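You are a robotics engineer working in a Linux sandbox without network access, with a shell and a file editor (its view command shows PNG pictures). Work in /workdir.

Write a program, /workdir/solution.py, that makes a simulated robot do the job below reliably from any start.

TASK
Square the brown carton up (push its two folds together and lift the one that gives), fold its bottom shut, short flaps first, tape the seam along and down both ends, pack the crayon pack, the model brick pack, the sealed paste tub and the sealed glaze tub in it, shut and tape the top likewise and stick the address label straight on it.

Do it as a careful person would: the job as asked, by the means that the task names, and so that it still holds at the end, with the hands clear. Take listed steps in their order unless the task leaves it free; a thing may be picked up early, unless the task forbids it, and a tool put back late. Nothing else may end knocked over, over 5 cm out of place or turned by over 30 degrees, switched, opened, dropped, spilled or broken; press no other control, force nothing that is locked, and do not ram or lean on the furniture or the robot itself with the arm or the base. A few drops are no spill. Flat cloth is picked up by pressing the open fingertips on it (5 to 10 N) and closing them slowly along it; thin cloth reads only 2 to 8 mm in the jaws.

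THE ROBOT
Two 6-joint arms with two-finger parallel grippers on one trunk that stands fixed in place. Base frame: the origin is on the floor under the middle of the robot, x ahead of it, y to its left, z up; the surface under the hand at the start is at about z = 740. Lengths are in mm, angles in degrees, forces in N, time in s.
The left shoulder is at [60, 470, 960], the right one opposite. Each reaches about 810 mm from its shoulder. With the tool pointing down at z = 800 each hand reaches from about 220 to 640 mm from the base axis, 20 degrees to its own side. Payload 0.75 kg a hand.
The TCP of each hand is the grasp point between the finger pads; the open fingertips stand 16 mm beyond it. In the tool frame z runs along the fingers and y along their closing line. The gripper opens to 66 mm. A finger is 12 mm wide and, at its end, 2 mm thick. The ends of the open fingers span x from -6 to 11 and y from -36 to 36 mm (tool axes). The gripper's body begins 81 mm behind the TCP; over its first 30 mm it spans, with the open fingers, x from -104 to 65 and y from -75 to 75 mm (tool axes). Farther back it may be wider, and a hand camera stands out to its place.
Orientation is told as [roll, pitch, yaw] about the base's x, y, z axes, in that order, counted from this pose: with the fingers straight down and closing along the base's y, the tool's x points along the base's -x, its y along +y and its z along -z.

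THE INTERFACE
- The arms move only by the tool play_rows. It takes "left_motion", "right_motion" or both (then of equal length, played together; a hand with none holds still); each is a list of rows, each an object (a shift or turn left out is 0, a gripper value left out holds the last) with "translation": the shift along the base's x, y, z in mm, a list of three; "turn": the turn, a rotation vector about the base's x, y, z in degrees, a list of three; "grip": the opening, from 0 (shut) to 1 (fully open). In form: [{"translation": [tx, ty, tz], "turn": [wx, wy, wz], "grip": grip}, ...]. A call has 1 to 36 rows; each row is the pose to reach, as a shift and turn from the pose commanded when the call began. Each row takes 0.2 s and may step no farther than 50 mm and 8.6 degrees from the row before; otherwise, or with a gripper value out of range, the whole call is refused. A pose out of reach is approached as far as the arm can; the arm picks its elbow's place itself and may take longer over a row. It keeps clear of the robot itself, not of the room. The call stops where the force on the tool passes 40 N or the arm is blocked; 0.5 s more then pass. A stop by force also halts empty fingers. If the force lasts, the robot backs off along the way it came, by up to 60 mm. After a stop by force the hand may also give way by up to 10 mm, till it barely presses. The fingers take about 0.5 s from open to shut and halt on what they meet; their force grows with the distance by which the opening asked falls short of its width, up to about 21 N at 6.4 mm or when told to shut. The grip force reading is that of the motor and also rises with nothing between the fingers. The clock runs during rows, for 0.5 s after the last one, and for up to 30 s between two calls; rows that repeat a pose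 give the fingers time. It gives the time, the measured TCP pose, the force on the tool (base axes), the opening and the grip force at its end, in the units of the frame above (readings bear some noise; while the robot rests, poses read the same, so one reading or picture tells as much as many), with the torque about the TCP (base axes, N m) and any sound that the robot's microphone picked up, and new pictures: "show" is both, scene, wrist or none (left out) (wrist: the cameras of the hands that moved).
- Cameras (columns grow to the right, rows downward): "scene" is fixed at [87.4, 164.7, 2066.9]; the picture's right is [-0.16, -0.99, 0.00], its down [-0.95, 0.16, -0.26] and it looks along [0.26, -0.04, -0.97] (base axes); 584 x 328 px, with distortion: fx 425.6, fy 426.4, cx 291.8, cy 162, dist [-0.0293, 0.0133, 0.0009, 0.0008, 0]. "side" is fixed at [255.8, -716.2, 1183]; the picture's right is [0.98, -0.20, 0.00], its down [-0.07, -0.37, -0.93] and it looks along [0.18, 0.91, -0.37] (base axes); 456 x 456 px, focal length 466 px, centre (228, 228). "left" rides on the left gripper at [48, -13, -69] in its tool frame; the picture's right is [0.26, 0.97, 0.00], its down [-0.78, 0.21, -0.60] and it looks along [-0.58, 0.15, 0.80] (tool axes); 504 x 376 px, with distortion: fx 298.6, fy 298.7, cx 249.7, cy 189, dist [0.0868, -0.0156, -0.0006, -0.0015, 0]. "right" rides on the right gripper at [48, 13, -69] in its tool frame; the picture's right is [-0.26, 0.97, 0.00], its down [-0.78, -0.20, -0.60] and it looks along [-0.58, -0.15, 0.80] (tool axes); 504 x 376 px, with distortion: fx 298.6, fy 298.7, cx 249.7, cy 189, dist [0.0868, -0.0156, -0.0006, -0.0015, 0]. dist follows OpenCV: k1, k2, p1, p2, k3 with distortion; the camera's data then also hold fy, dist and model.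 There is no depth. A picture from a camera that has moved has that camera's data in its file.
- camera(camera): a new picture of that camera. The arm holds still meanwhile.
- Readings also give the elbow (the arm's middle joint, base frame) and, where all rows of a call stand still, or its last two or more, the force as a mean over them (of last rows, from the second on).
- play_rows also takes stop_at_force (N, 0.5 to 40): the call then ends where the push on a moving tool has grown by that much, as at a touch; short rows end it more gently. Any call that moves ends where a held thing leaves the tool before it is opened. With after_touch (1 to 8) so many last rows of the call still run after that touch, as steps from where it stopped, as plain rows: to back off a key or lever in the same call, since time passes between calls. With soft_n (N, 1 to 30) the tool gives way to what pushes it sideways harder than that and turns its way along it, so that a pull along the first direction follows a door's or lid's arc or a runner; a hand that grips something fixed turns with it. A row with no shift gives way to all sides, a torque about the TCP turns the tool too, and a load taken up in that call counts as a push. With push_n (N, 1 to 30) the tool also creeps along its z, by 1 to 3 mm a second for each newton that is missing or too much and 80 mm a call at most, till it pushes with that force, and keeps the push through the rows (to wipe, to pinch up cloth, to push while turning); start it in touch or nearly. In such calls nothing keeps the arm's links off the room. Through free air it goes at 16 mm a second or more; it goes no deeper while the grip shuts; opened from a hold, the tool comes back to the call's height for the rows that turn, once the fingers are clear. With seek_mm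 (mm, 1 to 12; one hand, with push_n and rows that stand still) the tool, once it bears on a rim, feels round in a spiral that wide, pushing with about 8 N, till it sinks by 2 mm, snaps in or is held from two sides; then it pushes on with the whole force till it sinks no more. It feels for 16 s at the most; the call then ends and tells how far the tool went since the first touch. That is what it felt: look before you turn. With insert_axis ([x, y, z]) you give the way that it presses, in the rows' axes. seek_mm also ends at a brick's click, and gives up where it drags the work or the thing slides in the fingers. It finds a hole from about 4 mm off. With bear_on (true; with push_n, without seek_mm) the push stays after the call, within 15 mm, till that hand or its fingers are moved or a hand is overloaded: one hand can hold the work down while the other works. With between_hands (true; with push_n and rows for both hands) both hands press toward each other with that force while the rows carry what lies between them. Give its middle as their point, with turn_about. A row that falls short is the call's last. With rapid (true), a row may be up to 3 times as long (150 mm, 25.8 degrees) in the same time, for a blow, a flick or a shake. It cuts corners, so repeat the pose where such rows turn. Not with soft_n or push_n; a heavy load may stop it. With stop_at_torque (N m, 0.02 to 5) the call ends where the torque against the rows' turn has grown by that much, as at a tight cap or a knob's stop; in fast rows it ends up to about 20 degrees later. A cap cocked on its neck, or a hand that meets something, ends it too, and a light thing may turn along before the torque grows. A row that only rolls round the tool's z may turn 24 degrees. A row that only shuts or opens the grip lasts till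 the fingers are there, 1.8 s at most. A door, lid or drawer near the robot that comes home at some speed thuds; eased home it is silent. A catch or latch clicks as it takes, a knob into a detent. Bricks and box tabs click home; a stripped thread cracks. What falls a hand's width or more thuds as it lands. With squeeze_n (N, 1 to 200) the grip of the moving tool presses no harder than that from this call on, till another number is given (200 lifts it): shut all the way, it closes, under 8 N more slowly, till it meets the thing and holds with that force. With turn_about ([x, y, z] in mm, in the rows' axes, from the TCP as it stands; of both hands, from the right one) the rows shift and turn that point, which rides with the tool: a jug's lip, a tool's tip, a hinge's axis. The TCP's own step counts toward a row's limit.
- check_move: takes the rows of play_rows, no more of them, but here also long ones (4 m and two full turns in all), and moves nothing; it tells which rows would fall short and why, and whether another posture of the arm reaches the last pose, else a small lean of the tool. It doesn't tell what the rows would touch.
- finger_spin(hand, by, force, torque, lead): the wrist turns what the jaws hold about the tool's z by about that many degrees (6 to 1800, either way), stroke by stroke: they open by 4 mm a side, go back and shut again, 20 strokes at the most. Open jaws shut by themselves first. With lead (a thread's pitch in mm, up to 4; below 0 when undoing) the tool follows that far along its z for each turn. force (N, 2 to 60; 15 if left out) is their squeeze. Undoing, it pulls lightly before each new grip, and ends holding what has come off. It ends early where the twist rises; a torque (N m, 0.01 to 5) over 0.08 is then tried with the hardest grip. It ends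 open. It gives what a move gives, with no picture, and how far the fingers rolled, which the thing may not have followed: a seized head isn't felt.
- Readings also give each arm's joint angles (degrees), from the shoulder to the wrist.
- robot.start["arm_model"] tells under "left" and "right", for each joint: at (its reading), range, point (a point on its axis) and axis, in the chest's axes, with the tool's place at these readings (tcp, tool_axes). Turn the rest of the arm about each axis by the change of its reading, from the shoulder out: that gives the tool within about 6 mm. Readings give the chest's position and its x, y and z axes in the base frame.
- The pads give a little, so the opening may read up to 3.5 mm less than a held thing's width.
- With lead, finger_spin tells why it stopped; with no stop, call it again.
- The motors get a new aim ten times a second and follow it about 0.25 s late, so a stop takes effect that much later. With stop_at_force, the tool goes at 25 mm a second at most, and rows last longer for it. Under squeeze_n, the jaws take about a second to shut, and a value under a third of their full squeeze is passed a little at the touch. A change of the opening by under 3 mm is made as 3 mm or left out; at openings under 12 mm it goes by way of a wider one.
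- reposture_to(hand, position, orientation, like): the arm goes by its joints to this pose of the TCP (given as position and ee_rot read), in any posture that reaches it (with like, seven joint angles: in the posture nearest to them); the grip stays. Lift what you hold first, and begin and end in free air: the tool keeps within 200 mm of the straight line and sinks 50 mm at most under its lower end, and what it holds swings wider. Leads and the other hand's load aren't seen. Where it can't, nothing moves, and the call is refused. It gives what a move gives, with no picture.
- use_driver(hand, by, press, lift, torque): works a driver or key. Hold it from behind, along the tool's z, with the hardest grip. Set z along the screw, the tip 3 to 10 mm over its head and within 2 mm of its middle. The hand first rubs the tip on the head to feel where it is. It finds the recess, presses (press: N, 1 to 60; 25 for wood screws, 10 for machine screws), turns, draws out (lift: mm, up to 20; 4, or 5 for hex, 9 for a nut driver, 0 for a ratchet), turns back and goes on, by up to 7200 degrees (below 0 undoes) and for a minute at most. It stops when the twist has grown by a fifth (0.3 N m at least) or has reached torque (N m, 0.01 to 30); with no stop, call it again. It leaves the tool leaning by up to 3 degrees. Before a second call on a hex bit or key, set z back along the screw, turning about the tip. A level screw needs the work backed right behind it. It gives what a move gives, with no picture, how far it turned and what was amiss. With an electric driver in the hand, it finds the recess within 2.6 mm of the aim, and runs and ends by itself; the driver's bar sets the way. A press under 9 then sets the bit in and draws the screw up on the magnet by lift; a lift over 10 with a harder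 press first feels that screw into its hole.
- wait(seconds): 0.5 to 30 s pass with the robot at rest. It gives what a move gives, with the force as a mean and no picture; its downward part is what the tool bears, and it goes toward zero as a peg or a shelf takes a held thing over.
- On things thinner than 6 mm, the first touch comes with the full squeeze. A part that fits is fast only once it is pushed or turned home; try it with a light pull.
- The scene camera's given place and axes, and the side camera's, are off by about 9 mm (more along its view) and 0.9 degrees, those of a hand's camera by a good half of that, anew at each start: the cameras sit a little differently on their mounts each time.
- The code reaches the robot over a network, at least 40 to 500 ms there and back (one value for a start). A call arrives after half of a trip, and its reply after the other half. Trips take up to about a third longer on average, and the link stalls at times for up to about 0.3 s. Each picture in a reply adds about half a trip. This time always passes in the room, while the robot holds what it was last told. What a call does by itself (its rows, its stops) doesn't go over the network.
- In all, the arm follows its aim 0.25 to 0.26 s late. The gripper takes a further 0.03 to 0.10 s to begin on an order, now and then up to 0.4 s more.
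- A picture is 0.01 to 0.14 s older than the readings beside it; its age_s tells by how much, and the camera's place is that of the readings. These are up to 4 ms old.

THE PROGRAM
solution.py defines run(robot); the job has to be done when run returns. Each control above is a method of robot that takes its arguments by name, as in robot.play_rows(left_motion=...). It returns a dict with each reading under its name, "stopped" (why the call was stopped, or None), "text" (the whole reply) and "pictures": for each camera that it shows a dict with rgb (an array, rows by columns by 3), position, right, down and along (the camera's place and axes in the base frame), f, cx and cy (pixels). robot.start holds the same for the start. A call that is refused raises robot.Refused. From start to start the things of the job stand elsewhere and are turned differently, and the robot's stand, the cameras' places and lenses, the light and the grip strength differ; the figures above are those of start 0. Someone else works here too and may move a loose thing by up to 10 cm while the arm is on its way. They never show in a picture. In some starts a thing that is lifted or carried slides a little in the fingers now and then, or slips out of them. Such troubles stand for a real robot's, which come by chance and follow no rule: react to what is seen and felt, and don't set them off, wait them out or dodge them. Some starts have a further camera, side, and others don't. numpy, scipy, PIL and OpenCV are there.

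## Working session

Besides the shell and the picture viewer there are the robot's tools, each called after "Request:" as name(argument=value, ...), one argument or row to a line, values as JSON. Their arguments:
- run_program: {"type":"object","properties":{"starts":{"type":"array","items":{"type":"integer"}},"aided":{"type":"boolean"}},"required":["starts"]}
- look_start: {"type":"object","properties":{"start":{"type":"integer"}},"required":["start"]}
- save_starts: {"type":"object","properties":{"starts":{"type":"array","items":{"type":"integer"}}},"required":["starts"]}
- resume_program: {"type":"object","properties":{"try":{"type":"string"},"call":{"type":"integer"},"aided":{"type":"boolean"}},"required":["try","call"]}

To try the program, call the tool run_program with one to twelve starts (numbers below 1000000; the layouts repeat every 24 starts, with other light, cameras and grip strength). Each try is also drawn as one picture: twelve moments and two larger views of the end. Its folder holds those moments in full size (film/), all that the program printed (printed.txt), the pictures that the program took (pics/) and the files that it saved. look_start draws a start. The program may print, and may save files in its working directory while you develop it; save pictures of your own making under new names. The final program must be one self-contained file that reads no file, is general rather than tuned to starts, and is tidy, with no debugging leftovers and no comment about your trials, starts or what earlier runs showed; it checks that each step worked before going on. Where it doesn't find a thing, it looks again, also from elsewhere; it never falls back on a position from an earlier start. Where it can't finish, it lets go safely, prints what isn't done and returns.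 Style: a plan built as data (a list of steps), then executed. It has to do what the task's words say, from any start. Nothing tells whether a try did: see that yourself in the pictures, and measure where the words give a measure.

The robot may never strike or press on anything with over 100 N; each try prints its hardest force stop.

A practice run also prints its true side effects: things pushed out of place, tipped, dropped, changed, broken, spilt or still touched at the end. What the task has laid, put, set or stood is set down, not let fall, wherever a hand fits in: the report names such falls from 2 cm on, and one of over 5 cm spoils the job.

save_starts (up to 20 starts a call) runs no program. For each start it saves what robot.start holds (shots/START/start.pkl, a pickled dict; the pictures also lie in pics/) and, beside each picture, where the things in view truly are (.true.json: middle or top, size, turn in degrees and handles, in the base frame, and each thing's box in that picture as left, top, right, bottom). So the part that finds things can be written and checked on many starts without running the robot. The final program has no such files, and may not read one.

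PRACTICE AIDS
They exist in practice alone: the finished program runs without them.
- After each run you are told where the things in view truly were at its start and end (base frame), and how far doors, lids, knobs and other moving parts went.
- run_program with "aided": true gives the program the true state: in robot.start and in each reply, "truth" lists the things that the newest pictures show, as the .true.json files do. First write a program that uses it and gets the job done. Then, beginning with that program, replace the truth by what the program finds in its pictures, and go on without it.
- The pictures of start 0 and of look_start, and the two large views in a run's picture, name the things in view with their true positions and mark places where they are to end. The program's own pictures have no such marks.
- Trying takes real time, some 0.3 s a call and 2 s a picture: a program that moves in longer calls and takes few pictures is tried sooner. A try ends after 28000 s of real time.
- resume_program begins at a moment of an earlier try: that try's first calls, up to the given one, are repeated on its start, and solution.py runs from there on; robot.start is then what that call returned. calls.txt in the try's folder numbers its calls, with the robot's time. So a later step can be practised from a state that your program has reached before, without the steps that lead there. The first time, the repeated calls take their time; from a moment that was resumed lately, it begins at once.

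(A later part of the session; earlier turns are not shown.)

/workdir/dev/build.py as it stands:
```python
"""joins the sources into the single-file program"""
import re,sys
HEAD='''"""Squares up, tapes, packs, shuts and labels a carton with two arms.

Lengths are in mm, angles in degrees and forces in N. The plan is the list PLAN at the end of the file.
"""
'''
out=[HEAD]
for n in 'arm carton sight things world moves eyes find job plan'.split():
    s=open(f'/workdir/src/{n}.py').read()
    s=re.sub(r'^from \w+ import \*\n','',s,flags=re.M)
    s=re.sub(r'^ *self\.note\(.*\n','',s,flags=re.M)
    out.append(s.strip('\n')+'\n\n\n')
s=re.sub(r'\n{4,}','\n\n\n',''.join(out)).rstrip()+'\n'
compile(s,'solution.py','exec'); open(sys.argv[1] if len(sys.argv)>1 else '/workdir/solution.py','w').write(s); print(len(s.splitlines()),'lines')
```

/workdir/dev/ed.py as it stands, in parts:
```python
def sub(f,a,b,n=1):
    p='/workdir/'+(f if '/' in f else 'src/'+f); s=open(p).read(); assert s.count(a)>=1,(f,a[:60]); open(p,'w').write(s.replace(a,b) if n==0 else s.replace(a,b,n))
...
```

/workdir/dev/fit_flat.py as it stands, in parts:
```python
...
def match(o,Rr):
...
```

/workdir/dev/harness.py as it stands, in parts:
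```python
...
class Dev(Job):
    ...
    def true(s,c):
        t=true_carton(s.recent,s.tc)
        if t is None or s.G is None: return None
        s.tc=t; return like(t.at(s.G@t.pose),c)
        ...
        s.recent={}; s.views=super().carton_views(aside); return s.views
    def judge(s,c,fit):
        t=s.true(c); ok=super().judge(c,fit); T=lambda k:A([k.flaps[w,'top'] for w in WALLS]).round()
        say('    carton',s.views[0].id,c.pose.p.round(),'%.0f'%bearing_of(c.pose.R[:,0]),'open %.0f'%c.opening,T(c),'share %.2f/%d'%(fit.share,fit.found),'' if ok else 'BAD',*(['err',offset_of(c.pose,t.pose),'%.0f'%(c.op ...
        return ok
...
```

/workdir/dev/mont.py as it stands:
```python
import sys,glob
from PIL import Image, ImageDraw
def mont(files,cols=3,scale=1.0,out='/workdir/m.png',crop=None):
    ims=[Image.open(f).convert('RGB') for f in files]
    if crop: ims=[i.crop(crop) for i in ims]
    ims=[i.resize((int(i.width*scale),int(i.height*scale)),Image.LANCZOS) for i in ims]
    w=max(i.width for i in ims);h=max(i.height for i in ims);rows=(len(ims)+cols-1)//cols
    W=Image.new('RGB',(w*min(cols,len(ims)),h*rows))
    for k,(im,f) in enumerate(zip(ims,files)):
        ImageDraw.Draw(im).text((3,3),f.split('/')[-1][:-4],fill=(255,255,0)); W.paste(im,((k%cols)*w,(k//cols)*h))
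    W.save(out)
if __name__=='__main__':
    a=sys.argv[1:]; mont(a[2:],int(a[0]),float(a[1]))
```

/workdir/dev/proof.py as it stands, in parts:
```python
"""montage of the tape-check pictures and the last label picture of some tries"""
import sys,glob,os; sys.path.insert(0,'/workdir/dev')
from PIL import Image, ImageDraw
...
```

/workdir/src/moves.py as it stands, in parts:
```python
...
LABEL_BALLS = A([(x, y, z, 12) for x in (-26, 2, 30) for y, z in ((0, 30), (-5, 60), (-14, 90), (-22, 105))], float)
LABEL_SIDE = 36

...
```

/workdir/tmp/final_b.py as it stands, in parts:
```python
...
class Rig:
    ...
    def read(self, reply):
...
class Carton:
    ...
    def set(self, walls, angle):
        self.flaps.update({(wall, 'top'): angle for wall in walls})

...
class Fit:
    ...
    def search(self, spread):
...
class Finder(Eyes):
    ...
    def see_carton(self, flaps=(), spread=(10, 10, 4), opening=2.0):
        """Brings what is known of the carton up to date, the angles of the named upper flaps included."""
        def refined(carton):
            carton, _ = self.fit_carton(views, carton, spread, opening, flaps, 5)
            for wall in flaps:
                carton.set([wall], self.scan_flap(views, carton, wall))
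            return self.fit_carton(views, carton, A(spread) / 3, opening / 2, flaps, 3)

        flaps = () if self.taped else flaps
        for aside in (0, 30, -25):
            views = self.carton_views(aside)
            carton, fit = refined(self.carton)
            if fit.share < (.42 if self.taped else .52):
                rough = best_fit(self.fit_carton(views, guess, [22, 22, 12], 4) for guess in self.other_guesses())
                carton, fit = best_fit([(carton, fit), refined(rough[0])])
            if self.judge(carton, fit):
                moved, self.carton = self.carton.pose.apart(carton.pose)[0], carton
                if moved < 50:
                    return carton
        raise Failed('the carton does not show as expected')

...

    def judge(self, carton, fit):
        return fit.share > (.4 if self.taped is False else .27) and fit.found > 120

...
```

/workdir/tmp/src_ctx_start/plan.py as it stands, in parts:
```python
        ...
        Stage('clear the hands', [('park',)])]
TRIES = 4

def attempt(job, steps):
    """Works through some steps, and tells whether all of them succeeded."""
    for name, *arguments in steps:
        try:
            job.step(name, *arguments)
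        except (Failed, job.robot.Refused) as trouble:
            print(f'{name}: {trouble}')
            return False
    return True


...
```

View /workdir/m.png

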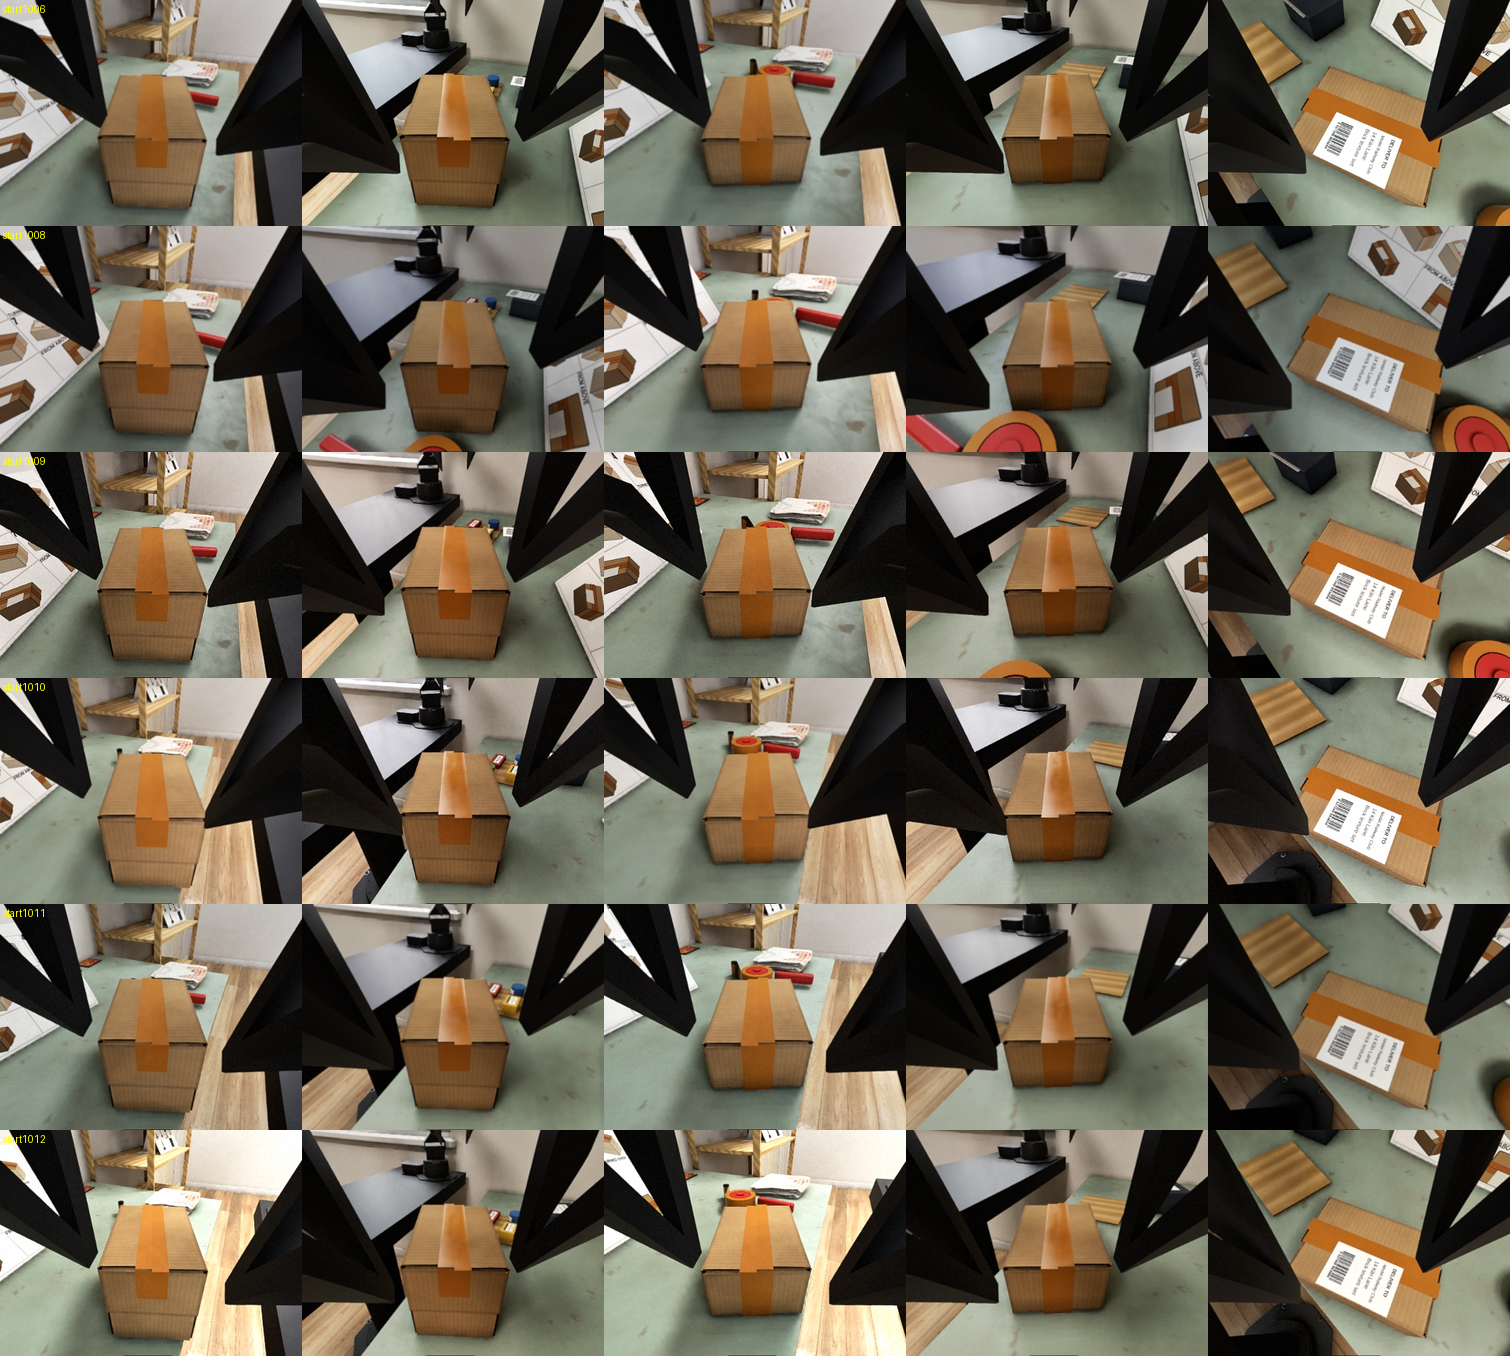

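```bash
cd /workdir/runs; A=128_start1006/pics; B=128_start1010/pics; C=128_start1012/pics; python3 ../dev/mont.py 5 0.6 $A/600_left.png $A/603_left.png $A/609_left.png $A/624_left.png $A/633_left.png $C/553_left.png $C/556_left.png $C/560_left.png $C/584_left.png $C/592_left.png $B/576_left.png $B/585_left.png $B/613_left.png $B/616_left.png $B/625_left.png $B/733_left.png $B/745_left.png $B/770_left.png $B/782_left.png $B/806_left.png
```

```text
(no output)
```

View /workdir/m.png

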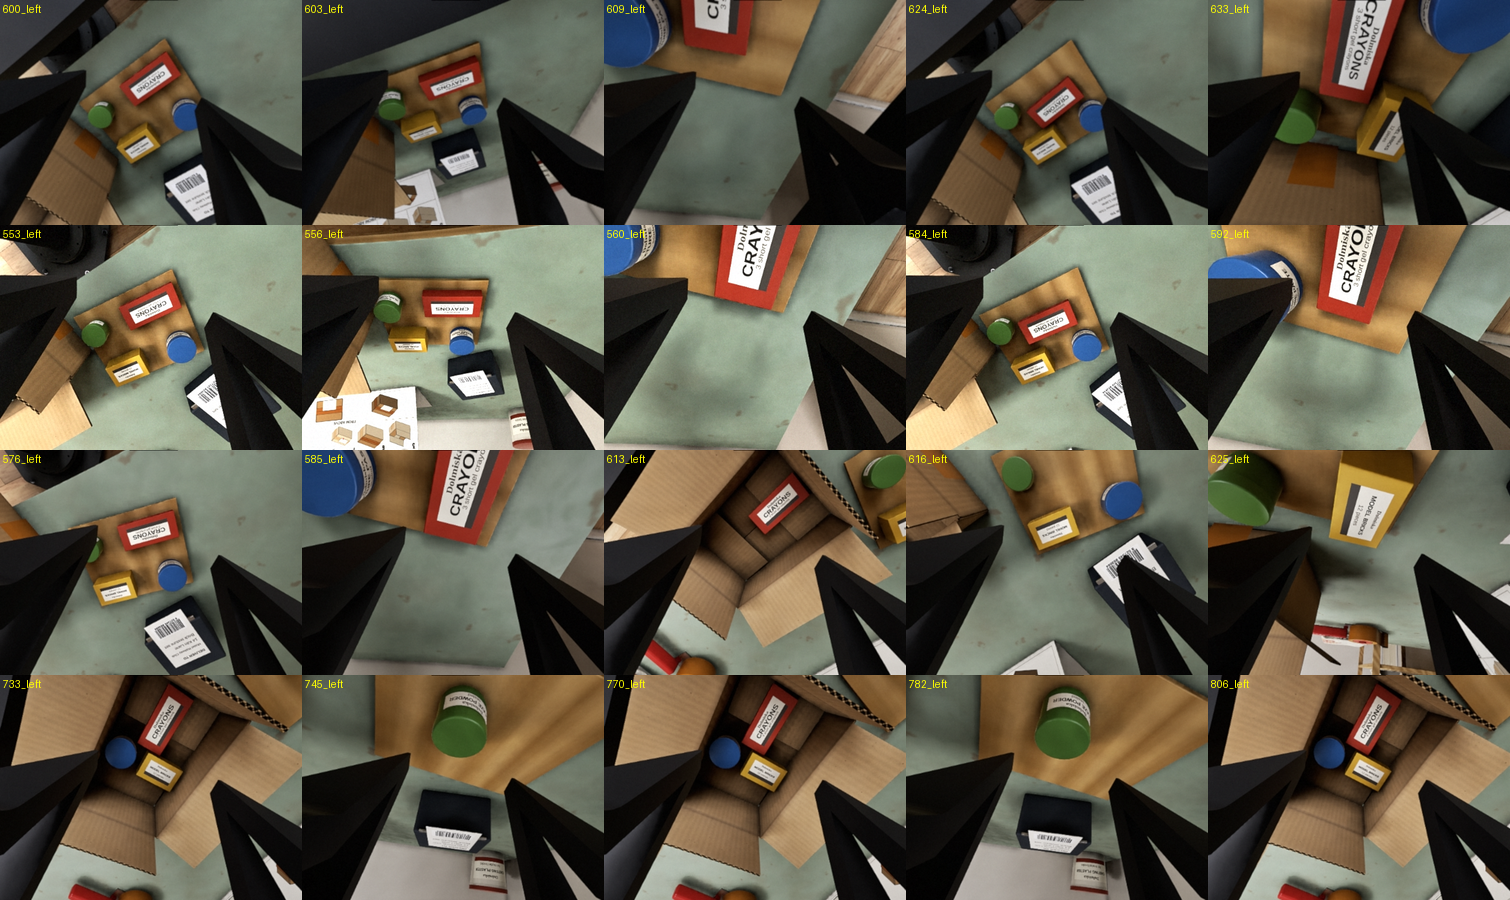

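```bash
cd /workdir; grep -n "THINGS = " -A16 src/things.py | cut -c1-190; python3 - <<'E'
import glob,re
n=0
for run in sorted(glob.glob('/workdir/runs/1[012]?_start*')):
    try: L=open(run+'/log.txt').read().splitlines()
    except Exception: continue
    cur=None
    for i,l in enumerate(L):
        m=re.match(r'(\d+|None) (\w+)(.*)@',l)
        if m: cur=m[2]+m[3]; n+=m[2]=='pack'
        if cur and cur.startswith('pack') and l.startswith('FAILED'):
            print(run[-12:],cur,l[:100]); print('     ',*[x.strip()[:80] for x in L[i-4:i] if re.search('packing|hold|confirm',x)],sep=' | ')
print(n)
E
```

```text
83:THINGS = {**ITEMS,
84-          'tape gun': Body(TABLE + 29, 360, GUN_BULK, ('orange', drum(53.5, -24, 24, ROLL)), ('red', ring(37, 24, ROLL)),
85-                           ('red', cuboid([130, 21, 34], [-229, 33.5, 0]))),
86-          'label': Body(TABLE + 75, 360, [Block(Pose([26, 0, -37.5]), [118, 120, 75]), Block(Pose(), [114, 76, 2])],
87-                        ('black', cuboid([110, 120, 70], [30, 0, -36])), ('white', cuboid([114, 76, 0])))}
88-STUCK_LABEL = Body(0, 180, [Block(Pose(), [114, 76, 0])], ('white', cuboid([114, 76, 0])))
89-GUN_HEAD = Body(0, 360, GUN_BULK, ('orange', drum(53.5, -24, 24, ROLL)), ('orange', drum(12.3, -24, 24)))
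90-
91-
92-def hanging_label(droop):
93-    """The border of the label's printed face, in the axes of the hand that pinches its end."""
94-    slopes = np.radians(droop * np.linspace(0, 1, 6) ** .6)
95-    middle = np.cumsum([(2.8, 0, -1)] + [(0, -19 * np.sin(a), 19 * np.cos(a)) for a in slopes], 0)
96-    return border(np.vstack([middle - 38 * X, middle[::-1] + 38 * X]))
102_start106 pack crayon pack  FAILED @664 Failed('there is no room to pack the crayon pack') pack:484
      | packing -6.04 [0. 0. 0.] [16.3  0.  26. ] [ 55.    5.  -45.7] 180.0
102_start106 pack crayon pack  FAILED @682 Failed('there is no room to pack the crayon pack') pack:484
      | packing -6.24 [0. 0. 0.] [16.3  0.  26. ] [ 55.    5.  -45.7] 180.0
108_start226 pack crayon pack  FAILED @548 Stopped('stopped in row 5 (left hand): the held thing left the tool; the commanded pose 
      | packing 4.81 [0. 9. 0.] [17.2  0.  25.5] [ 55.    5.  -45.7] 180.0 | confirm crayon pack 540 [426. 170. 758.] err [-1.2 -1.7  0.   0.1]
108_start226 pack paste tub  FAILED @673 Stopped('stopped in row 7 (left hand): the held thing left the tool; the commanded pose 
      | packing 11.7 [ 0. -9.  0.] [ 1.8  0.  42.4] [-25.   41.  -45.7] 105.0 | confirm paste tub 665 [408. 260. 768.] err [-2.5 -2.3  0.  -0.2]
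110_start231 pack crayon pack  FAILED @599 Failed('the crayon pack is not in the hand') pack:511 check_hold:87 check_hold:534
      | packing 8.19 [0. 0. 0.] [29.8  0.  26. ] [ 55.    5.  -45.7] 180.0 | confirm crayon pack 593 [395. 275. 758.] err [ 3.7 -1.   0.   0.1] | hold 599 0.00 [-32. -19. -71.] 0
110_start231 pack model brick pack  FAILED @676 Stopped('stopped in row 5 (left hand): the held thing left the tool; the commanded pose 
      | packing 6.67 [  0. -24.   0.] [ 0.1  0.  36.6] [-25.  -31.  -45.7] -90.0 | confirm model brick pack 668 [467. 173. 765.] err [ 1.1  0.3  0.  -0.1]
118_start277 pack model brick pack  FAILED @702 Failed('the model brick pack is not to be found') pack:512 find:77 find:53
      | hold 650 44.3 [ 1.  0. -0.] 3
118_start277 pack model brick pack  FAILED @746 Failed('the model brick pack is not to be found') pack:512 find:77 find:53
     
118_start277 pack model brick pack  FAILED @790 Failed('the model brick pack is not to be found') pack:512 find:77 find:53
     
118_start277 pack model brick pack  FAILED @834 Failed('the model brick pack is not to be found') pack:512 find:77 find:53
     
118_start277 pack model brick pack  FAILED @878 Failed('the model brick pack is not to be found') pack:512 find:77 find:53
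     
118_start281 pack crayon pack  FAILED @586 Failed('the crayon pack is not in the hand') pack:529 check_hold:87 check_hold:552
      | packing 1.40 [0. 0. 0.] [29.8  0.  26. ] [ 55.    5.  -45.7] 180.0 | confirm crayon pack 579 [440. 271. 758.] err [ 2.4 -3.3  0.   1.1] | hold 586 0.00 [  1. -17. -69.] 0
118_start281 pack crayon pack  FAILED @618 Stopped('stopped in row 5 (left hand): the force on the tool passed its limit at 41 N (t
      | packing -1.27 [0. 0. 0.] [16.3  0.  26. ] [ 55.    5.  -45.7] 180.0 | confirm crayon pack 615 [455. 259. 758.] err [ 2.  -3.8  0.   0. ]
118_start281 pack crayon pack  FAILED @648 Stopped('stopped in row 4 (left hand): the force on the tool passed its limit at 42 N (t
      | packing -1.27 [0. 0. 0.] [16.3  0.  26. ] [ 55.    5.  -45.7] 180.0 | confirm crayon pack 645 [455. 259. 758.] err [ 1.8 -3.7  0.   0.2]
118_start281 pack crayon pack  FAILED @680 Stopped('stopped in row 5 (left hand): the force on the tool passed its limit at 40 N (t
      | packing -1.27 [0. 0. 0.] [16.3  0.  26. ] [ 55.    5.  -45.7] 180.0 | confirm crayon pack 677 [455. 263. 758.] err [2.4 1.  0.  0.2]
118_start281 pack crayon pack  FAILED @712 Stopped('stopped in row 5 (left hand): the force on the tool passed its limit at 41 N (t
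      | packing -1.27 [0. 0. 0.] [16.3  0.  26. ] [ 55.    5.  -45.7] 180.0 | confirm crayon pack 709 [455. 258. 758.] err [ 2.3 -3.9  0.  -0.1]
121_start295 pack glaze tub  FAILED @676 Failed('the glaze tub is no longer where it was') pack:551 take_item:520 confirm:78 conf
      | packing 9.13 9.75 [  0. -24.   0.] [ 0.1  0.  41.6] lean 0.00
121_start302 pack crayon pack  FAILED @561 Failed('the crayon pack is no longer where it was') pack:551 take_item:520 confirm:78 co
      | packing 3.77 12.0 [0. 0. 0.] [29.8  0.  26. ] lean 0.00
123_start310 pack crayon pack  FAILED @548 Failed('the crayon pack is no longer where it was') pack:556 take_item:525 confirm:78 co
      | packing 3.76 12.0 [0. 0. 0.] [29.8  0.  26. ] lean 0.00
127
```

```bash
cd /workdir; grep -n "ITEMS = " -A8 src/things.py | cut -c1-170; python3 - <<'E'
import glob,os
run='/workdir/runs/128_start1010'
fs=sorted(glob.glob(run+'/pics/*.png'),key=lambda f:int(os.path.basename(f).split('_')[0])); ids=[int(os.path.basename(f).split('_')[0]) for f in fs]
C=[l.split() for l in open(run+'/calls.txt')]; cams=[int(c[0]) for c in C if c[-1]=='camera']
ids=[i for i in ids if i>0]; print(len(ids),len(cams)); m=dict(zip(ids,cams))
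for p in(665,703,745,782,818):
    print(p,[ '%s:%s%s'%(c[0],c[1],c[-1][0]) for c in C[m[p]-1:m[p]+11]])
E
```

```text
81:ITEMS = {'crayon pack': pack('red', [100, 46, 20], [76, 28]), 'model brick pack': pack('yellow', [72, 46, 34], [54, 28]),
82-         'paste tub': tub('blue', 52, 40), 'glaze tub': tub('green', 42, 38)}
83-THINGS = {**ITEMS,
84-          'tape gun': Body(TABLE + 29, 360, GUN_BULK, ('orange', drum(53.5, -24, 24, ROLL)), ('red', ring(37, 24, ROLL)),
85-                           ('red', cuboid([130, 21, 34], [-229, 33.5, 0]))),
86-          'label': Body(TABLE + 75, 360, [Block(Pose([26, 0, -37.5]), [118, 120, 75]), Block(Pose(), [114, 76, 2])],
87-                        ('black', cuboid([110, 120, 70], [30, 0, -36])), ('white', cuboid([114, 76, 0])))}
88-STUCK_LABEL = Body(0, 180, [Block(Pose(), [114, 76, 0])], ('white', cuboid([114, 76, 0])))
89-GUN_HEAD = Body(0, 360, GUN_BULK, ('orange', drum(53.5, -24, 24, ROLL)), ('orange', drum(12.3, -24, 24)))
163 163
665 ['616:1272.3c', '617:1273.8p', '618:1275.6p', '619:1277.1p', '620:1279.9p', '621:1282.1p', '622:1286.6p', '623:1287.4p', '624:1292.8p', '625:1293.6r', '626:1296.1p', '627:1297.9p']
703 ['653:1339.1c', '654:1340.5p', '655:1342.3p', '656:1344.1p', '657:1345.7p', '658:1348.0p', '659:1348.8p', '660:1351.4p', '661:1352.2r', '662:1353.0r', '663:1354.2p', '664:1356.6p']
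745 ['695:1407.1c', '696:1408.7p', '697:1410.4p', '698:1412.0p', '699:1414.4p', '700:1416.3p', '701:1417.1r', '702:1417.9r', '703:1421.5p', '704:1422.2r', '705:1425.8p', '706:1426.6r']
782 ['732:1464.4c', '733:1465.9p', '734:1467.5p', '735:1469.8p', '736:1472.0p', '737:1472.8r', '738:1473.6r', '739:1477.2p', '740:1477.9r', '741:1481.5p', '742:1482.3r', '743:1484.5p']
818 ['768:1517.5c', '769:1519.0p', '770:1520.8p', '771:1522.7p', '772:1524.3p', '773:1526.7p', '774:1528.9p', '775:1532.6p', '776:1537.0p', '777:1537.8p', '778:1540.6p', '779:1541.3r']
```

```bash
cd /workdir; cat > solution.py <<'E'
def run(robot):
    r=robot.start; print(r['left_position'],r['left_ee_rot'],r['left_finger_gap'],r['left_grip_force'])
    def see():
        for c in ('left','right'):
            p=robot.camera(camera=c)
            print('  ',c,[(t['centre'],t.get('tilt')) for t in p.get('truth') or [] if 'glaze' in t['name']])
    see()
    for k in range(5):
        r=robot.play_rows(left_motion=[{'translation':[0,0,8]},{'translation':[0,0,16]}]); print(r['left_position'],r['left_finger_gap'],r['left_grip_force'],r['stopped']); see()
E
```

```text
(no output)
```

Request:
resume_program(
  try="128_start1010",
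  call=658,
  aided=true,
)

```text
start 1010: the program ran to its end; ended at 1355 s after 17 calls; force stops 0; side effects: sealed glaze tub was let fall 5 cm into its place; picture: runs/129_start1010/film.png
truly, at the start (base frame, mm): brown carton middle [494.0, -51.0, 742.0], turned -80.0 degrees; crayon pack middle [432.0, 306.0, 758.0], turned -98.0 degrees; brown carton inside top [450.0, -59.0, 818.0], turned -80.0 degrees; model brick pack middle [509.0, 205.0, 765.0], turned -98.0 degrees; sealed paste tub middle [524.0, 314.0, 768.0], turned -98.0 degrees; sealed glaze tub middle [417.0, 199.0, 767.0], turned -98.0 degrees; address label middle [632.0, 278.0, 815.0], turned -81.0 degrees; brown carton left bottom flap middle [404.0, -31.0, 748.0], turned to 0.0 degrees (shut 90.0, open 0.0); brown carton front bottom flap middle [406.0, -66.0, 742.0], turned to 0.0 degrees (shut 90.0, open 0.0); brown carton back bottom flap middle [432.0, -214.0, 751.0], turned to 0.0 degrees (shut 90.0, open 0.0); brown carton left wall middle [488.0, -16.0, 748.0], turned to 2.0 degrees (shut 90.0, open 0.0); brown carton right bottom flap middle [442.0, -248.0, 744.0], turned to -0.0 degrees (shut 90.0, open 0.0); brown carton back wall middle [519.0, -199.0, 751.0], turned to 178.0 degrees (shut 90.0, open 0.0); brown carton right wall middle [525.0, -234.0, 744.0], turned to 2.0 degrees (shut 90.0, open 0.0); brown carton left top flap middle [571.0, -2.0, 748.0], turned to 0.0 degrees (shut 90.0, open 0.0); order parts board middle [471.0, 260.0, 744.0], turned -98.0 degrees
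truly, at the end (base frame, mm): brown carton middle [436.0, 9.0, 792.0], turned -87.0 degrees; crayon pack middle [354.0, 56.0, 757.0], turned 92.0 degrees; brown carton inside top [360.0, 5.0, 748.0], turned -87.0 degrees; model brick pack middle [395.0, -19.0, 763.0], turned 3.0 degrees; sealed paste tub middle [318.0, -23.0, 766.0], turned 101.0 degrees; sealed glaze tub middle [419.0, 195.0, 767.0], turned -102.0 degrees; address label middle [632.0, 278.0, 815.0], turned -81.0 degrees; brown carton left top flap middle [354.0, 113.0, 877.0], turned to 1.4 degrees (shut 90.0, open 0.0); brown carton left wall middle [354.0, 114.0, 792.0], turned to 87.5 degrees (shut 90.0, open 0.0); order parts board middle [471.0, 260.0, 744.0], turned -98.0 degrees; brown carton left bottom flap middle [358.0, 76.0, 745.0], turned to 89.8 degrees (shut 90.0, open 0.0); brown carton front top flap middle [470.0, 11.0, 860.0], turned to -63.6 degrees (shut 90.0, open 0.0); brown carton front bottom flap middle [398.0, 7.0, 742.0], turned to 90.1 degrees (shut 90.0, open 0.0); brown carton right top flap middle [365.0, -109.0, 877.0], turned to 1.4 degrees (shut 90.0, open 0.0); brown carton back wall middle [283.0, -5.0, 792.0], turned to 92.5 degrees (shut 90.0, open 0.0); brown carton back bottom flap middle [321.0, -3.0, 742.0], turned to 90.1 degrees (shut 90.0, open 0.0)
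truly, parts that move: brown carton left bottom flap turns from 90 (shut) to 0 (open) degrees: 0 at the start, 0 to 164.2 on the way, 89.8 at the end; brown carton front bottom flap turns from 90 (shut) to 0 (open) degrees: 0 at the start, -0.6 to 90.4 on the way, 90.1 at the end; brown carton back bottom flap turns from 90 (shut) to 0 (open) degrees: 0 at the start, -2.3 to 90.5 on the way, 90.1 at the end; brown carton left wall turns from 90 (shut) to 0 (open) degrees: 2 at the start, 2 to 135 on the way, 87.5 at the end; brown carton right bottom flap turns from 90 (shut) to 0 (open) degrees: -0 at the start, -0 to 163.7 on the way, 89.8 at the end; brown carton back wall turns from 90 (shut) to 0 (open) degrees: 178 at the start, 45 to 178 on the way, 92.5 at the end; brown carton right wall turns from 90 (shut) to 0 (open) degrees: 2 at the start, 2 to 135 on the way, 87.5 at the end; brown carton left top flap turns from 90 (shut) to 0 (open) degrees: 0 at the start, 0 to 5.6 on the way, 1.4 at the end
[420.2, 198.8, 794.0] [3.0, -24.8, -166.6] 40.3 33.1
   left [([417.0, 200.0, 767.0], 0)]
   right [([417.0, 200.0, 767.0], 0)]
[418.2, 200.5, 804.5] 40.3 33.1 None
   left [([414.0, 202.0, 777.0], 1)]
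   right [([414.0, 202.0, 777.0], 1)]
[416.3, 201.5, 817.3] 40.3 32.7 None
   left [([412.0, 203.0, 790.0], 1)]
   right [([412.0, 203.0, 791.0], 1)]
[416.9, 201.1, 833.3] 40.3 32.8 None
   left [([413.0, 203.0, 806.0], 1)]
   right [([413.0, 203.0, 806.0], 1)]
[417.0, 200.8, 849.8] 40.3 32.7 None
   left [([414.0, 203.0, 823.0], 1)]
   right [([414.0, 203.0, 823.0], 1)]
[419.4, 199.5, 867.6] 0.0 25.2 stopped in row 2 (left hand): the held thing left the tool; the commanded pose is now the measured one
   left [([419.0, 195.0, 767.0], 0)]
   right [([419.0, 195.0, 767.0], 0)]
```

```bash
cd /workdir; python3 - <<'E'
import sys; sys.path.insert(0,'/workdir/dev')
from ed import *
sub('plan.py','TRIES = 4','TRIES = 6')
sub('plan.py','except (Failed, job.robot.Refused) as trouble:','except Exception as trouble:')
sub('moves.py','LABEL_SIDE = 36','LABEL_SIDE = 34')
E
python3 dev/build.py; python3 - <<'E'
import ast,re
s=open('/workdir/solution.py').read(); t=ast.parse(s)
names=set()
for n in ast.walk(t):
    if isinstance(n,(ast.FunctionDef,ast.ClassDef)): names.add(n.name)
    if isinstance(n,ast.Name) and isinstance(n.ctx,ast.Store): names.add(n.id)
    if isinstance(n,ast.Attribute) and isinstance(n.ctx,ast.Store): names.add(n.attr)
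    if isinstance(n,ast.arg): names.add(n.arg)
print([n for n in names if len(re.findall(r'\b%s\b'%n,s))<2])
for f in ast.walk(t):
    if isinstance(f,ast.FunctionDef):
        st={n.id for n in ast.walk(f) if isinstance(n,ast.Name) and isinstance(n.ctx,ast.Store)}|{a.arg for a in f.args.args}
        ld={n.id for n in ast.walk(f) if isinstance(n,ast.Name) and isinstance(n.ctx,ast.Load)}
        u=st-ld-{'_'}
        if u: print(f.name,u)
E
grep -n "#" solution.py | cut -c1-170
```

```text
2348 lines
['__add__', 'on_level', '__matmul__', '__call__']
rows_for {'self'}
tracks {'self'}
spot_flat_carton {'self'}
fit_carton {'self'}
scan_flap {'self'}
judge {'carton'}
tape_cover {'self'}
check_hold {'self'}
111:# The elbow is straight at 11 degrees, and could flip over there.
116:# The gripper's body as balls in the tool's axes, and the x and z of the front edge of the bench that the arms stand on.
385:# ---------------------------------------------------------------- the carton
509:# ---------------------------------------------------------------- pictures, and shapes fitted to their edges
511:# Ranges of hue, saturation and brightness, and the mix of red, green and blue that falls where the tint ends.
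751:# ---------------------------------------------------------------- the rigid things, as convex parts of one tint each
847:# ---------------------------------------------------------------- keeping clear
851:STEEPEST = .7  # the sine of the fingers' slope beyond which the tape gun may swing round between them
947:# ---------------------------------------------------------------- the manoeuvres, as lists of moves in the frame of what they work on
1144:# Where the fingers clamp the carton's ends (across and up), how far the hands are rolled to stay above the other things, and the force.
1221:# ---------------------------------------------------------------- getting about, looking, and learning the arms' errors
1456:# ---------------------------------------------------------------- finding the things
1647:# ---------------------------------------------------------------- the steps of the job
1653:# The height at which each thing is gripped, and its place in the carton: along, across, and turned by.
1654:# The tall ones stand in the middle, clear of the short flaps' swing.
1656:SPARE = 14  # how much wider than a thing the jaws open
1657:# A way to pack: its room in all and for the taking, the hand's pose on the thing's foot, and that foot where it stands and in the carton.
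1770:    # ---- squaring up
1876:    # ---- shutting and taping the end that is up
2088:    # ---- turning over and packing
2224:    # ---- the label
2261:    # ---- after a mishap
2295:# ---------------------------------------------------------------- the plan
2297:# A stage is tried again from its first step, unless the job's named attribute tells that it is done after all.
```

```bash
cd /workdir; cat src/carton.py; sed -n 1,82p src/things.py
```

```text
from arm import *

# ---------------------------------------------------------------- the carton

BOARD, FLAP = 3.3, 76.0
LENGTH, WIDTH, HEIGHT = 226.6, 156.6, 104.6
TOP, FLOOR = HEIGHT / 2, 2 * BOARD - HEIGHT / 2
WALLS = {'left': (False, 1), 'right': (False, -1), 'back': (True, 1), 'front': (True, -1)}
LONG, SHORT = ('front', 'back'), ('left', 'right')
ENDS = {'top': 1, 'bottom': -1}
CORNERS = A([(x, y, z) for x in (-.5, .5) for y in (-.5, .5) for z in (-.5, .5)])


def border(points):
    """A face's lines, anticlockwise as seen from outside: start, end and a point within."""
    return np.stack([points, np.roll(points, -1, 0), np.broadcast_to(points.mean(0), points.shape)], 1)


class Block:
    def __init__(self, pose, size):
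        self.pose, self.size = pose, A(size, float)

    @property
    def corners(self):
        return self.pose(CORNERS * self.size)

    def rim(self, spacing=12):
        """Points along its edges."""
        corners = self.corners
        edges = [(corners[i], corners[i | bit]) for i in range(8) for bit in (1, 2, 4) if not i & bit]
        return np.vstack([np.linspace(a, b, int(np.linalg.norm(b - a) / spacing) + 2) for a, b in edges])

    def distance(self, points):
        over = np.abs(self.pose.inv()(points)) - self.size / 2
        return (np.linalg.norm(np.maximum(over, 0), axis=1) + np.minimum(over.max(1), 0)).min(initial=1e3)

    @property
    def borders(self):
        """Those of its two faces across y; each face's low one comes first."""
        return np.vstack([border(self.corners[face]) for face in ([0, 4, 5, 1], [6, 2, 3, 7])])


class Carton:
    """Its frame lies in its middle: x along the long walls toward the left one, z toward the top."""

    def __init__(self, pose, opening=90.0, flaps=None):
        self.pose, self.opening = pose, opening
        self.flaps = dict(flaps or {(w, e): 0.0 for w in WALLS for e in ENDS})

    def at(self, pose):
        return Carton(pose, self.opening, self.flaps)

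    def opened(self, opening):
        """At another opening, with the front wall where it is."""
        other = Carton(self.pose, opening, self.flaps)
        return other.at(self.pose + (self.wall('front').p - other.wall('front').p))

    def turned_over(self):
        """The same carton with its ends, and its long walls, named the other way round."""
        swap = {'top': 'bottom', 'bottom': 'top', 'front': 'back', 'back': 'front'}
        return Carton(self.pose @ Pose(R=rx(180)), 180 - self.opening, {(swap.get(w, w), swap[e]): a for (w, e), a in self.flaps.items()})

    def resting(self, roll=0):
        """On the table, rolled about its long axis to the nearest quarter turn and then on by roll."""
        R = self.pose.R
        carton = self.at(Pose(self.pose.p, rz(bearing_of(R[:, 0])) @ rx(90 * round(bearing_of(R[2, ::-1]) / 90) + roll)))
        return carton.at(carton.pose + (TABLE - carton.corners[:, 2].min()) * Z)

    def set(self, walls, angle):
        self.flaps.update({(wall, 'top'): angle for wall in walls})

    def angles(self, walls):
        return A([self.flaps[wall, 'top'] for wall in walls])

    @property
    def corners(self):
        return np.vstack([block.corners for block in self.blocks().values()])

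    @property
    def hull(self):
        corners = self.pose.inv()(self.corners)
        return Block(self.pose @ Pose((corners.max(0) + corners.min(0)) / 2), np.ptp(corners, axis=0))

    @property
    def footprint(self):
        hull = self.hull
        return Block(hull.pose, hull.size + 400 * np.abs(hull.pose.R[2]).round())

    def wall(self, name):
        """The middle of its inner face; x along it, y outward, z toward the top."""
        long, side = WALLS[name]
        across = rz(180 - self.opening)[:, 0]
        if long:
            return self.pose @ Pose(side * 75 * across, rz(90 - 90 * side))
        return self.pose @ Pose(side * 110 * X, rz(90 - self.opening - 90 * side))

    def flap(self, name, end, angle=None):
        """The middle of its crease; x along the crease, y outward, z toward its free edge."""
        angle = self.flaps[name, end] if angle is None else angle
        height = 50.6 if name in LONG else 46.7
        return self.wall(name) @ Pose(R=ry(90 - 90 * ENDS[end])) @ Pose([0, BOARD / 2, height], rx(angle))

    def leaf(self, name, end, angle=None):
        return Block(self.flap(name, end, angle) @ Pose([0, 0, FLAP / 2]), [213.2 if name in LONG else 143.2, BOARD, FLAP])

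    def blocks(self):
        found = {}
        for name in WALLS:
            found[name] = Block(self.wall(name) @ Pose([0, BOARD / 2, 0]), [220, BOARD, 101.2] if name in LONG else [150, BOARD, 93.4])
            for end in ENDS:
                found[name, end] = self.leaf(name, end)
        return found

    def shape(self, like=None):
        """Its lines, without those along folds that lie flat in like, and the blocks that may hide them."""
        like, blocks, lines = like or self, self.blocks(), []
        for key, block in blocks.items():
            if key in WALLS:
                plain = [k for k, end in ((0, 'bottom'), (2, 'top')) if abs(like.flaps[key, end]) < 20]
                plain += [1 if key in LONG else 3] if like.opening < 20 else []
            else:
                plain = [0] if abs(like.flaps[key]) < 20 else []
            lines.append(np.delete(block.borders, plain + [4 + (4 - k) % 4 for k in plain], 0))
        return np.vstack(lines), list(blocks.values())
from sight import *

# ---------------------------------------------------------------- the rigid things, as convex parts of one tint each

CELL = 3.0
GRID = np.stack(np.meshgrid(np.arange(120, 860, CELL), np.arange(-680, 620, CELL), [0], indexing='ij'), -1)[:, :, 0]


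def cuboid(size, middle=(0, 0, 0)):
    return CORNERS * size + middle


def drum(radius, low, high, middle=(0, 0)):
    return np.vstack([ring(radius, z, middle) for z in (low, high)])


class Body:
    def __init__(self, level, period, bulk, *parts, prints=()):
        """level: its origin's usual height; period: the turn after which it looks the same; bulk: blocks that fill it."""
        self.level, self.period, self.bulk, self.parts, self.prints = level, period, bulk, parts, prints
        self.size, self.middle = bulk[0].size, np.mean([points.mean(0) for _, points in parts], 0)

    def blocks(self, pose):
        return [Block(pose @ block.pose, block.size) for block in self.bulk]

    def spot(self, view, near=None, within=1e4, rest=None):
        """The pose at which its colours match the picture best, and how well, up to 1."""
        rest = rest or Pose([0, 0, self.level])
        patches = [(tint, rest(points)) for tint, points in self.parts + self.prints]
        half = int(max(np.linalg.norm(points[:, :2], axis=1).max() for _, points in patches) / CELL) + 6
        seen = {}
        for tint, points in patches:
            grid = GRID + [0, 0, points[:, 2].max()]
            shown, pixels = view.shows(grid), view.project(grid)
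            seen[tint] = np.float32(np.dstack([np.where(shown, view.sample(view.tinted(tint, slack), pixels), .3) for slack in (0, 1, 2)]))
        allowed = True if near is None else np.linalg.norm(GRID[..., :2] - near[:2], axis=2) < within
        found = []
        for yaw in np.arange(0, self.period, 8):
            plan = np.zeros((2 * half + 1,) * 2, np.uint8)
            for tint, points in patches:
                corners = np.int32(np.rint((points @ rz(yaw).T)[:, 1::-1] / CELL * 16 + half * 16))
                cv2.fillConvexPoly(plan, cv2.convexHull(corners), list(seen).index(tint) + 1, shift=4)
            score = 1
            for k, level in enumerate(seen.values()):
                own = np.float32(plan == k + 1)
                beside = cv2.dilate(own, np.ones((11, 11))) - cv2.dilate(own, np.ones((3, 3)))
                match = cv2.filter2D(level, -1, own / own.sum() - beside / beside.sum(), borderType=cv2.BORDER_CONSTANT)
                score *= match.max(2, initial=0) ** (1 / len(seen))
            score = score * allowed
            found.append((score.max(), score.argmax(), yaw))
        score, cell, yaw = max(found)
        return Pose(GRID.reshape(-1, 3)[cell], rz(yaw)) @ rest, score

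    def fit(self, views, pose, spread, move=nudged, screens=()):
        """The pose at which its outlines lie on the pictures' edges, and the fit."""
        x = np.zeros(len(spread))
        for search in (True, False):
            now = move(pose, x)
            pieces = [(view.edges(tint), now.inv()(outline(view, now(points)))) for view in views for tint, points in self.parts]
            lines = np.vstack([piece for _, piece in pieces])
            owner = np.repeat(range(len(pieces)), [len(piece) for _, piece in pieces])
            sights = [(edges, owner == k) for k, (edges, _) in enumerate(pieces)]
            fit = Fit(sights, lambda x: (move(pose, x)(lines), list(screens)), spread, search, x)
            x = fit.x
        return move(pose, x), fit


def pack(tint, size, label):
    top = size[2] / 2 * Z
    return Body(TRAY + top[2], 180, [Block(Pose(), size)], (tint, cuboid(size)), (tint, cuboid([*size[:2], 0], top)),
                prints=(('white', cuboid([*label, 0], top)),))


def tub(tint, width, height):
    return Body(TRAY + height / 2, 1, [Block(Pose(), [width, width, height])], (tint, drum(width / 2, height / 2 - 9, height / 2)))


TRAY, ROLL = TABLE + 8, (-105.5, 60.5)
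GUN_BULK = [Block(Pose([-229, 33.5, -6]), [130, 22, 46]), Block(Pose([-30, 12, 0]), [84, 52, 58]), Block(Pose([-130, 30, -26]), [110, 70, 6])]
GUN_BULK += [Block(Pose([*ROLL, 0], rz(a)), [104, 42, 58]) for a in (0, 45, 90, 135)]
ITEMS = {'crayon pack': pack('red', [100, 46, 20], [76, 28]), 'model brick pack': pack('yellow', [72, 46, 34], [54, 28]),
         'paste tub': tub('blue', 52, 40), 'glaze tub': tub('green', 42, 38)}
```

```bash
cd /workdir; grep -n "def on_level" -B1 -A6 src/sight.py; python3 - <<'E'
import sys,re; sys.path.insert(0,'/workdir/dev')
from ed import *
s=open('/workdir/src/sight.py').read(); s2=re.sub(r'    def on_level\(.*?\n\n','',s,count=1,flags=re.S); print(len(s.splitlines())-len(s2.splitlines()),'lines removed'); open('/workdir/src/sight.py','w').write(s2)
sub('find.py','self.judge(carton, fit)','self.judge(fit)'); sub('find.py','def judge(self, carton, fit)','def judge(self, fit)')
sub('dev/harness.py','''def judge(s,c,fit):
        t=s.true(c); ok=super().judge(c,fit)''','''def judge(s,fit):
        c=sys._getframe(1).f_locals['carton']; t=s.true(c); ok=super().judge(fit)''')
E
python3 dev/build.py; diff tmp/final_b.py solution.py; cp solution.py tmp/final_c.py
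```

```text
36-
37:    def on_level(self, pixels, z):
38-        rays = np.insert((pixels - self.centre) / self.f, 2, 1, axis=-1) @ self.pose.R.T
39-        return self.pose.p + rays * ((z - self.pose.p[2]) / np.minimum(rays[..., 2:], -1e-3))
40-
41-    def sample(self, image, pixels):
42-        at = np.clip(np.rint(pixels), 0, self.size - 1).astype(int)
43-        return image[at[..., 1], at[..., 0]]
4 lines removed
2344 lines
543,546d542
<     def on_level(self, pixels, z):
<         rays = np.insert((pixels - self.centre) / self.f, 2, 1, axis=-1) @ self.pose.R.T
<         return self.pose.p + rays * ((z - self.pose.p[2]) / np.minimum(rays[..., 2:], -1e-3))
< 
1200c1196
< LABEL_SIDE = 36
---
> LABEL_SIDE = 34
1586c1582
<             if self.judge(carton, fit):
---
>             if self.judge(fit):
1599c1595
<     def judge(self, carton, fit):
---
>     def judge(self, fit):
2317c2313
< TRIES = 4
---
> TRIES = 6
2325c2321
<         except (Failed, job.robot.Refused) as trouble:
---
>         except Exception as trouble:
```

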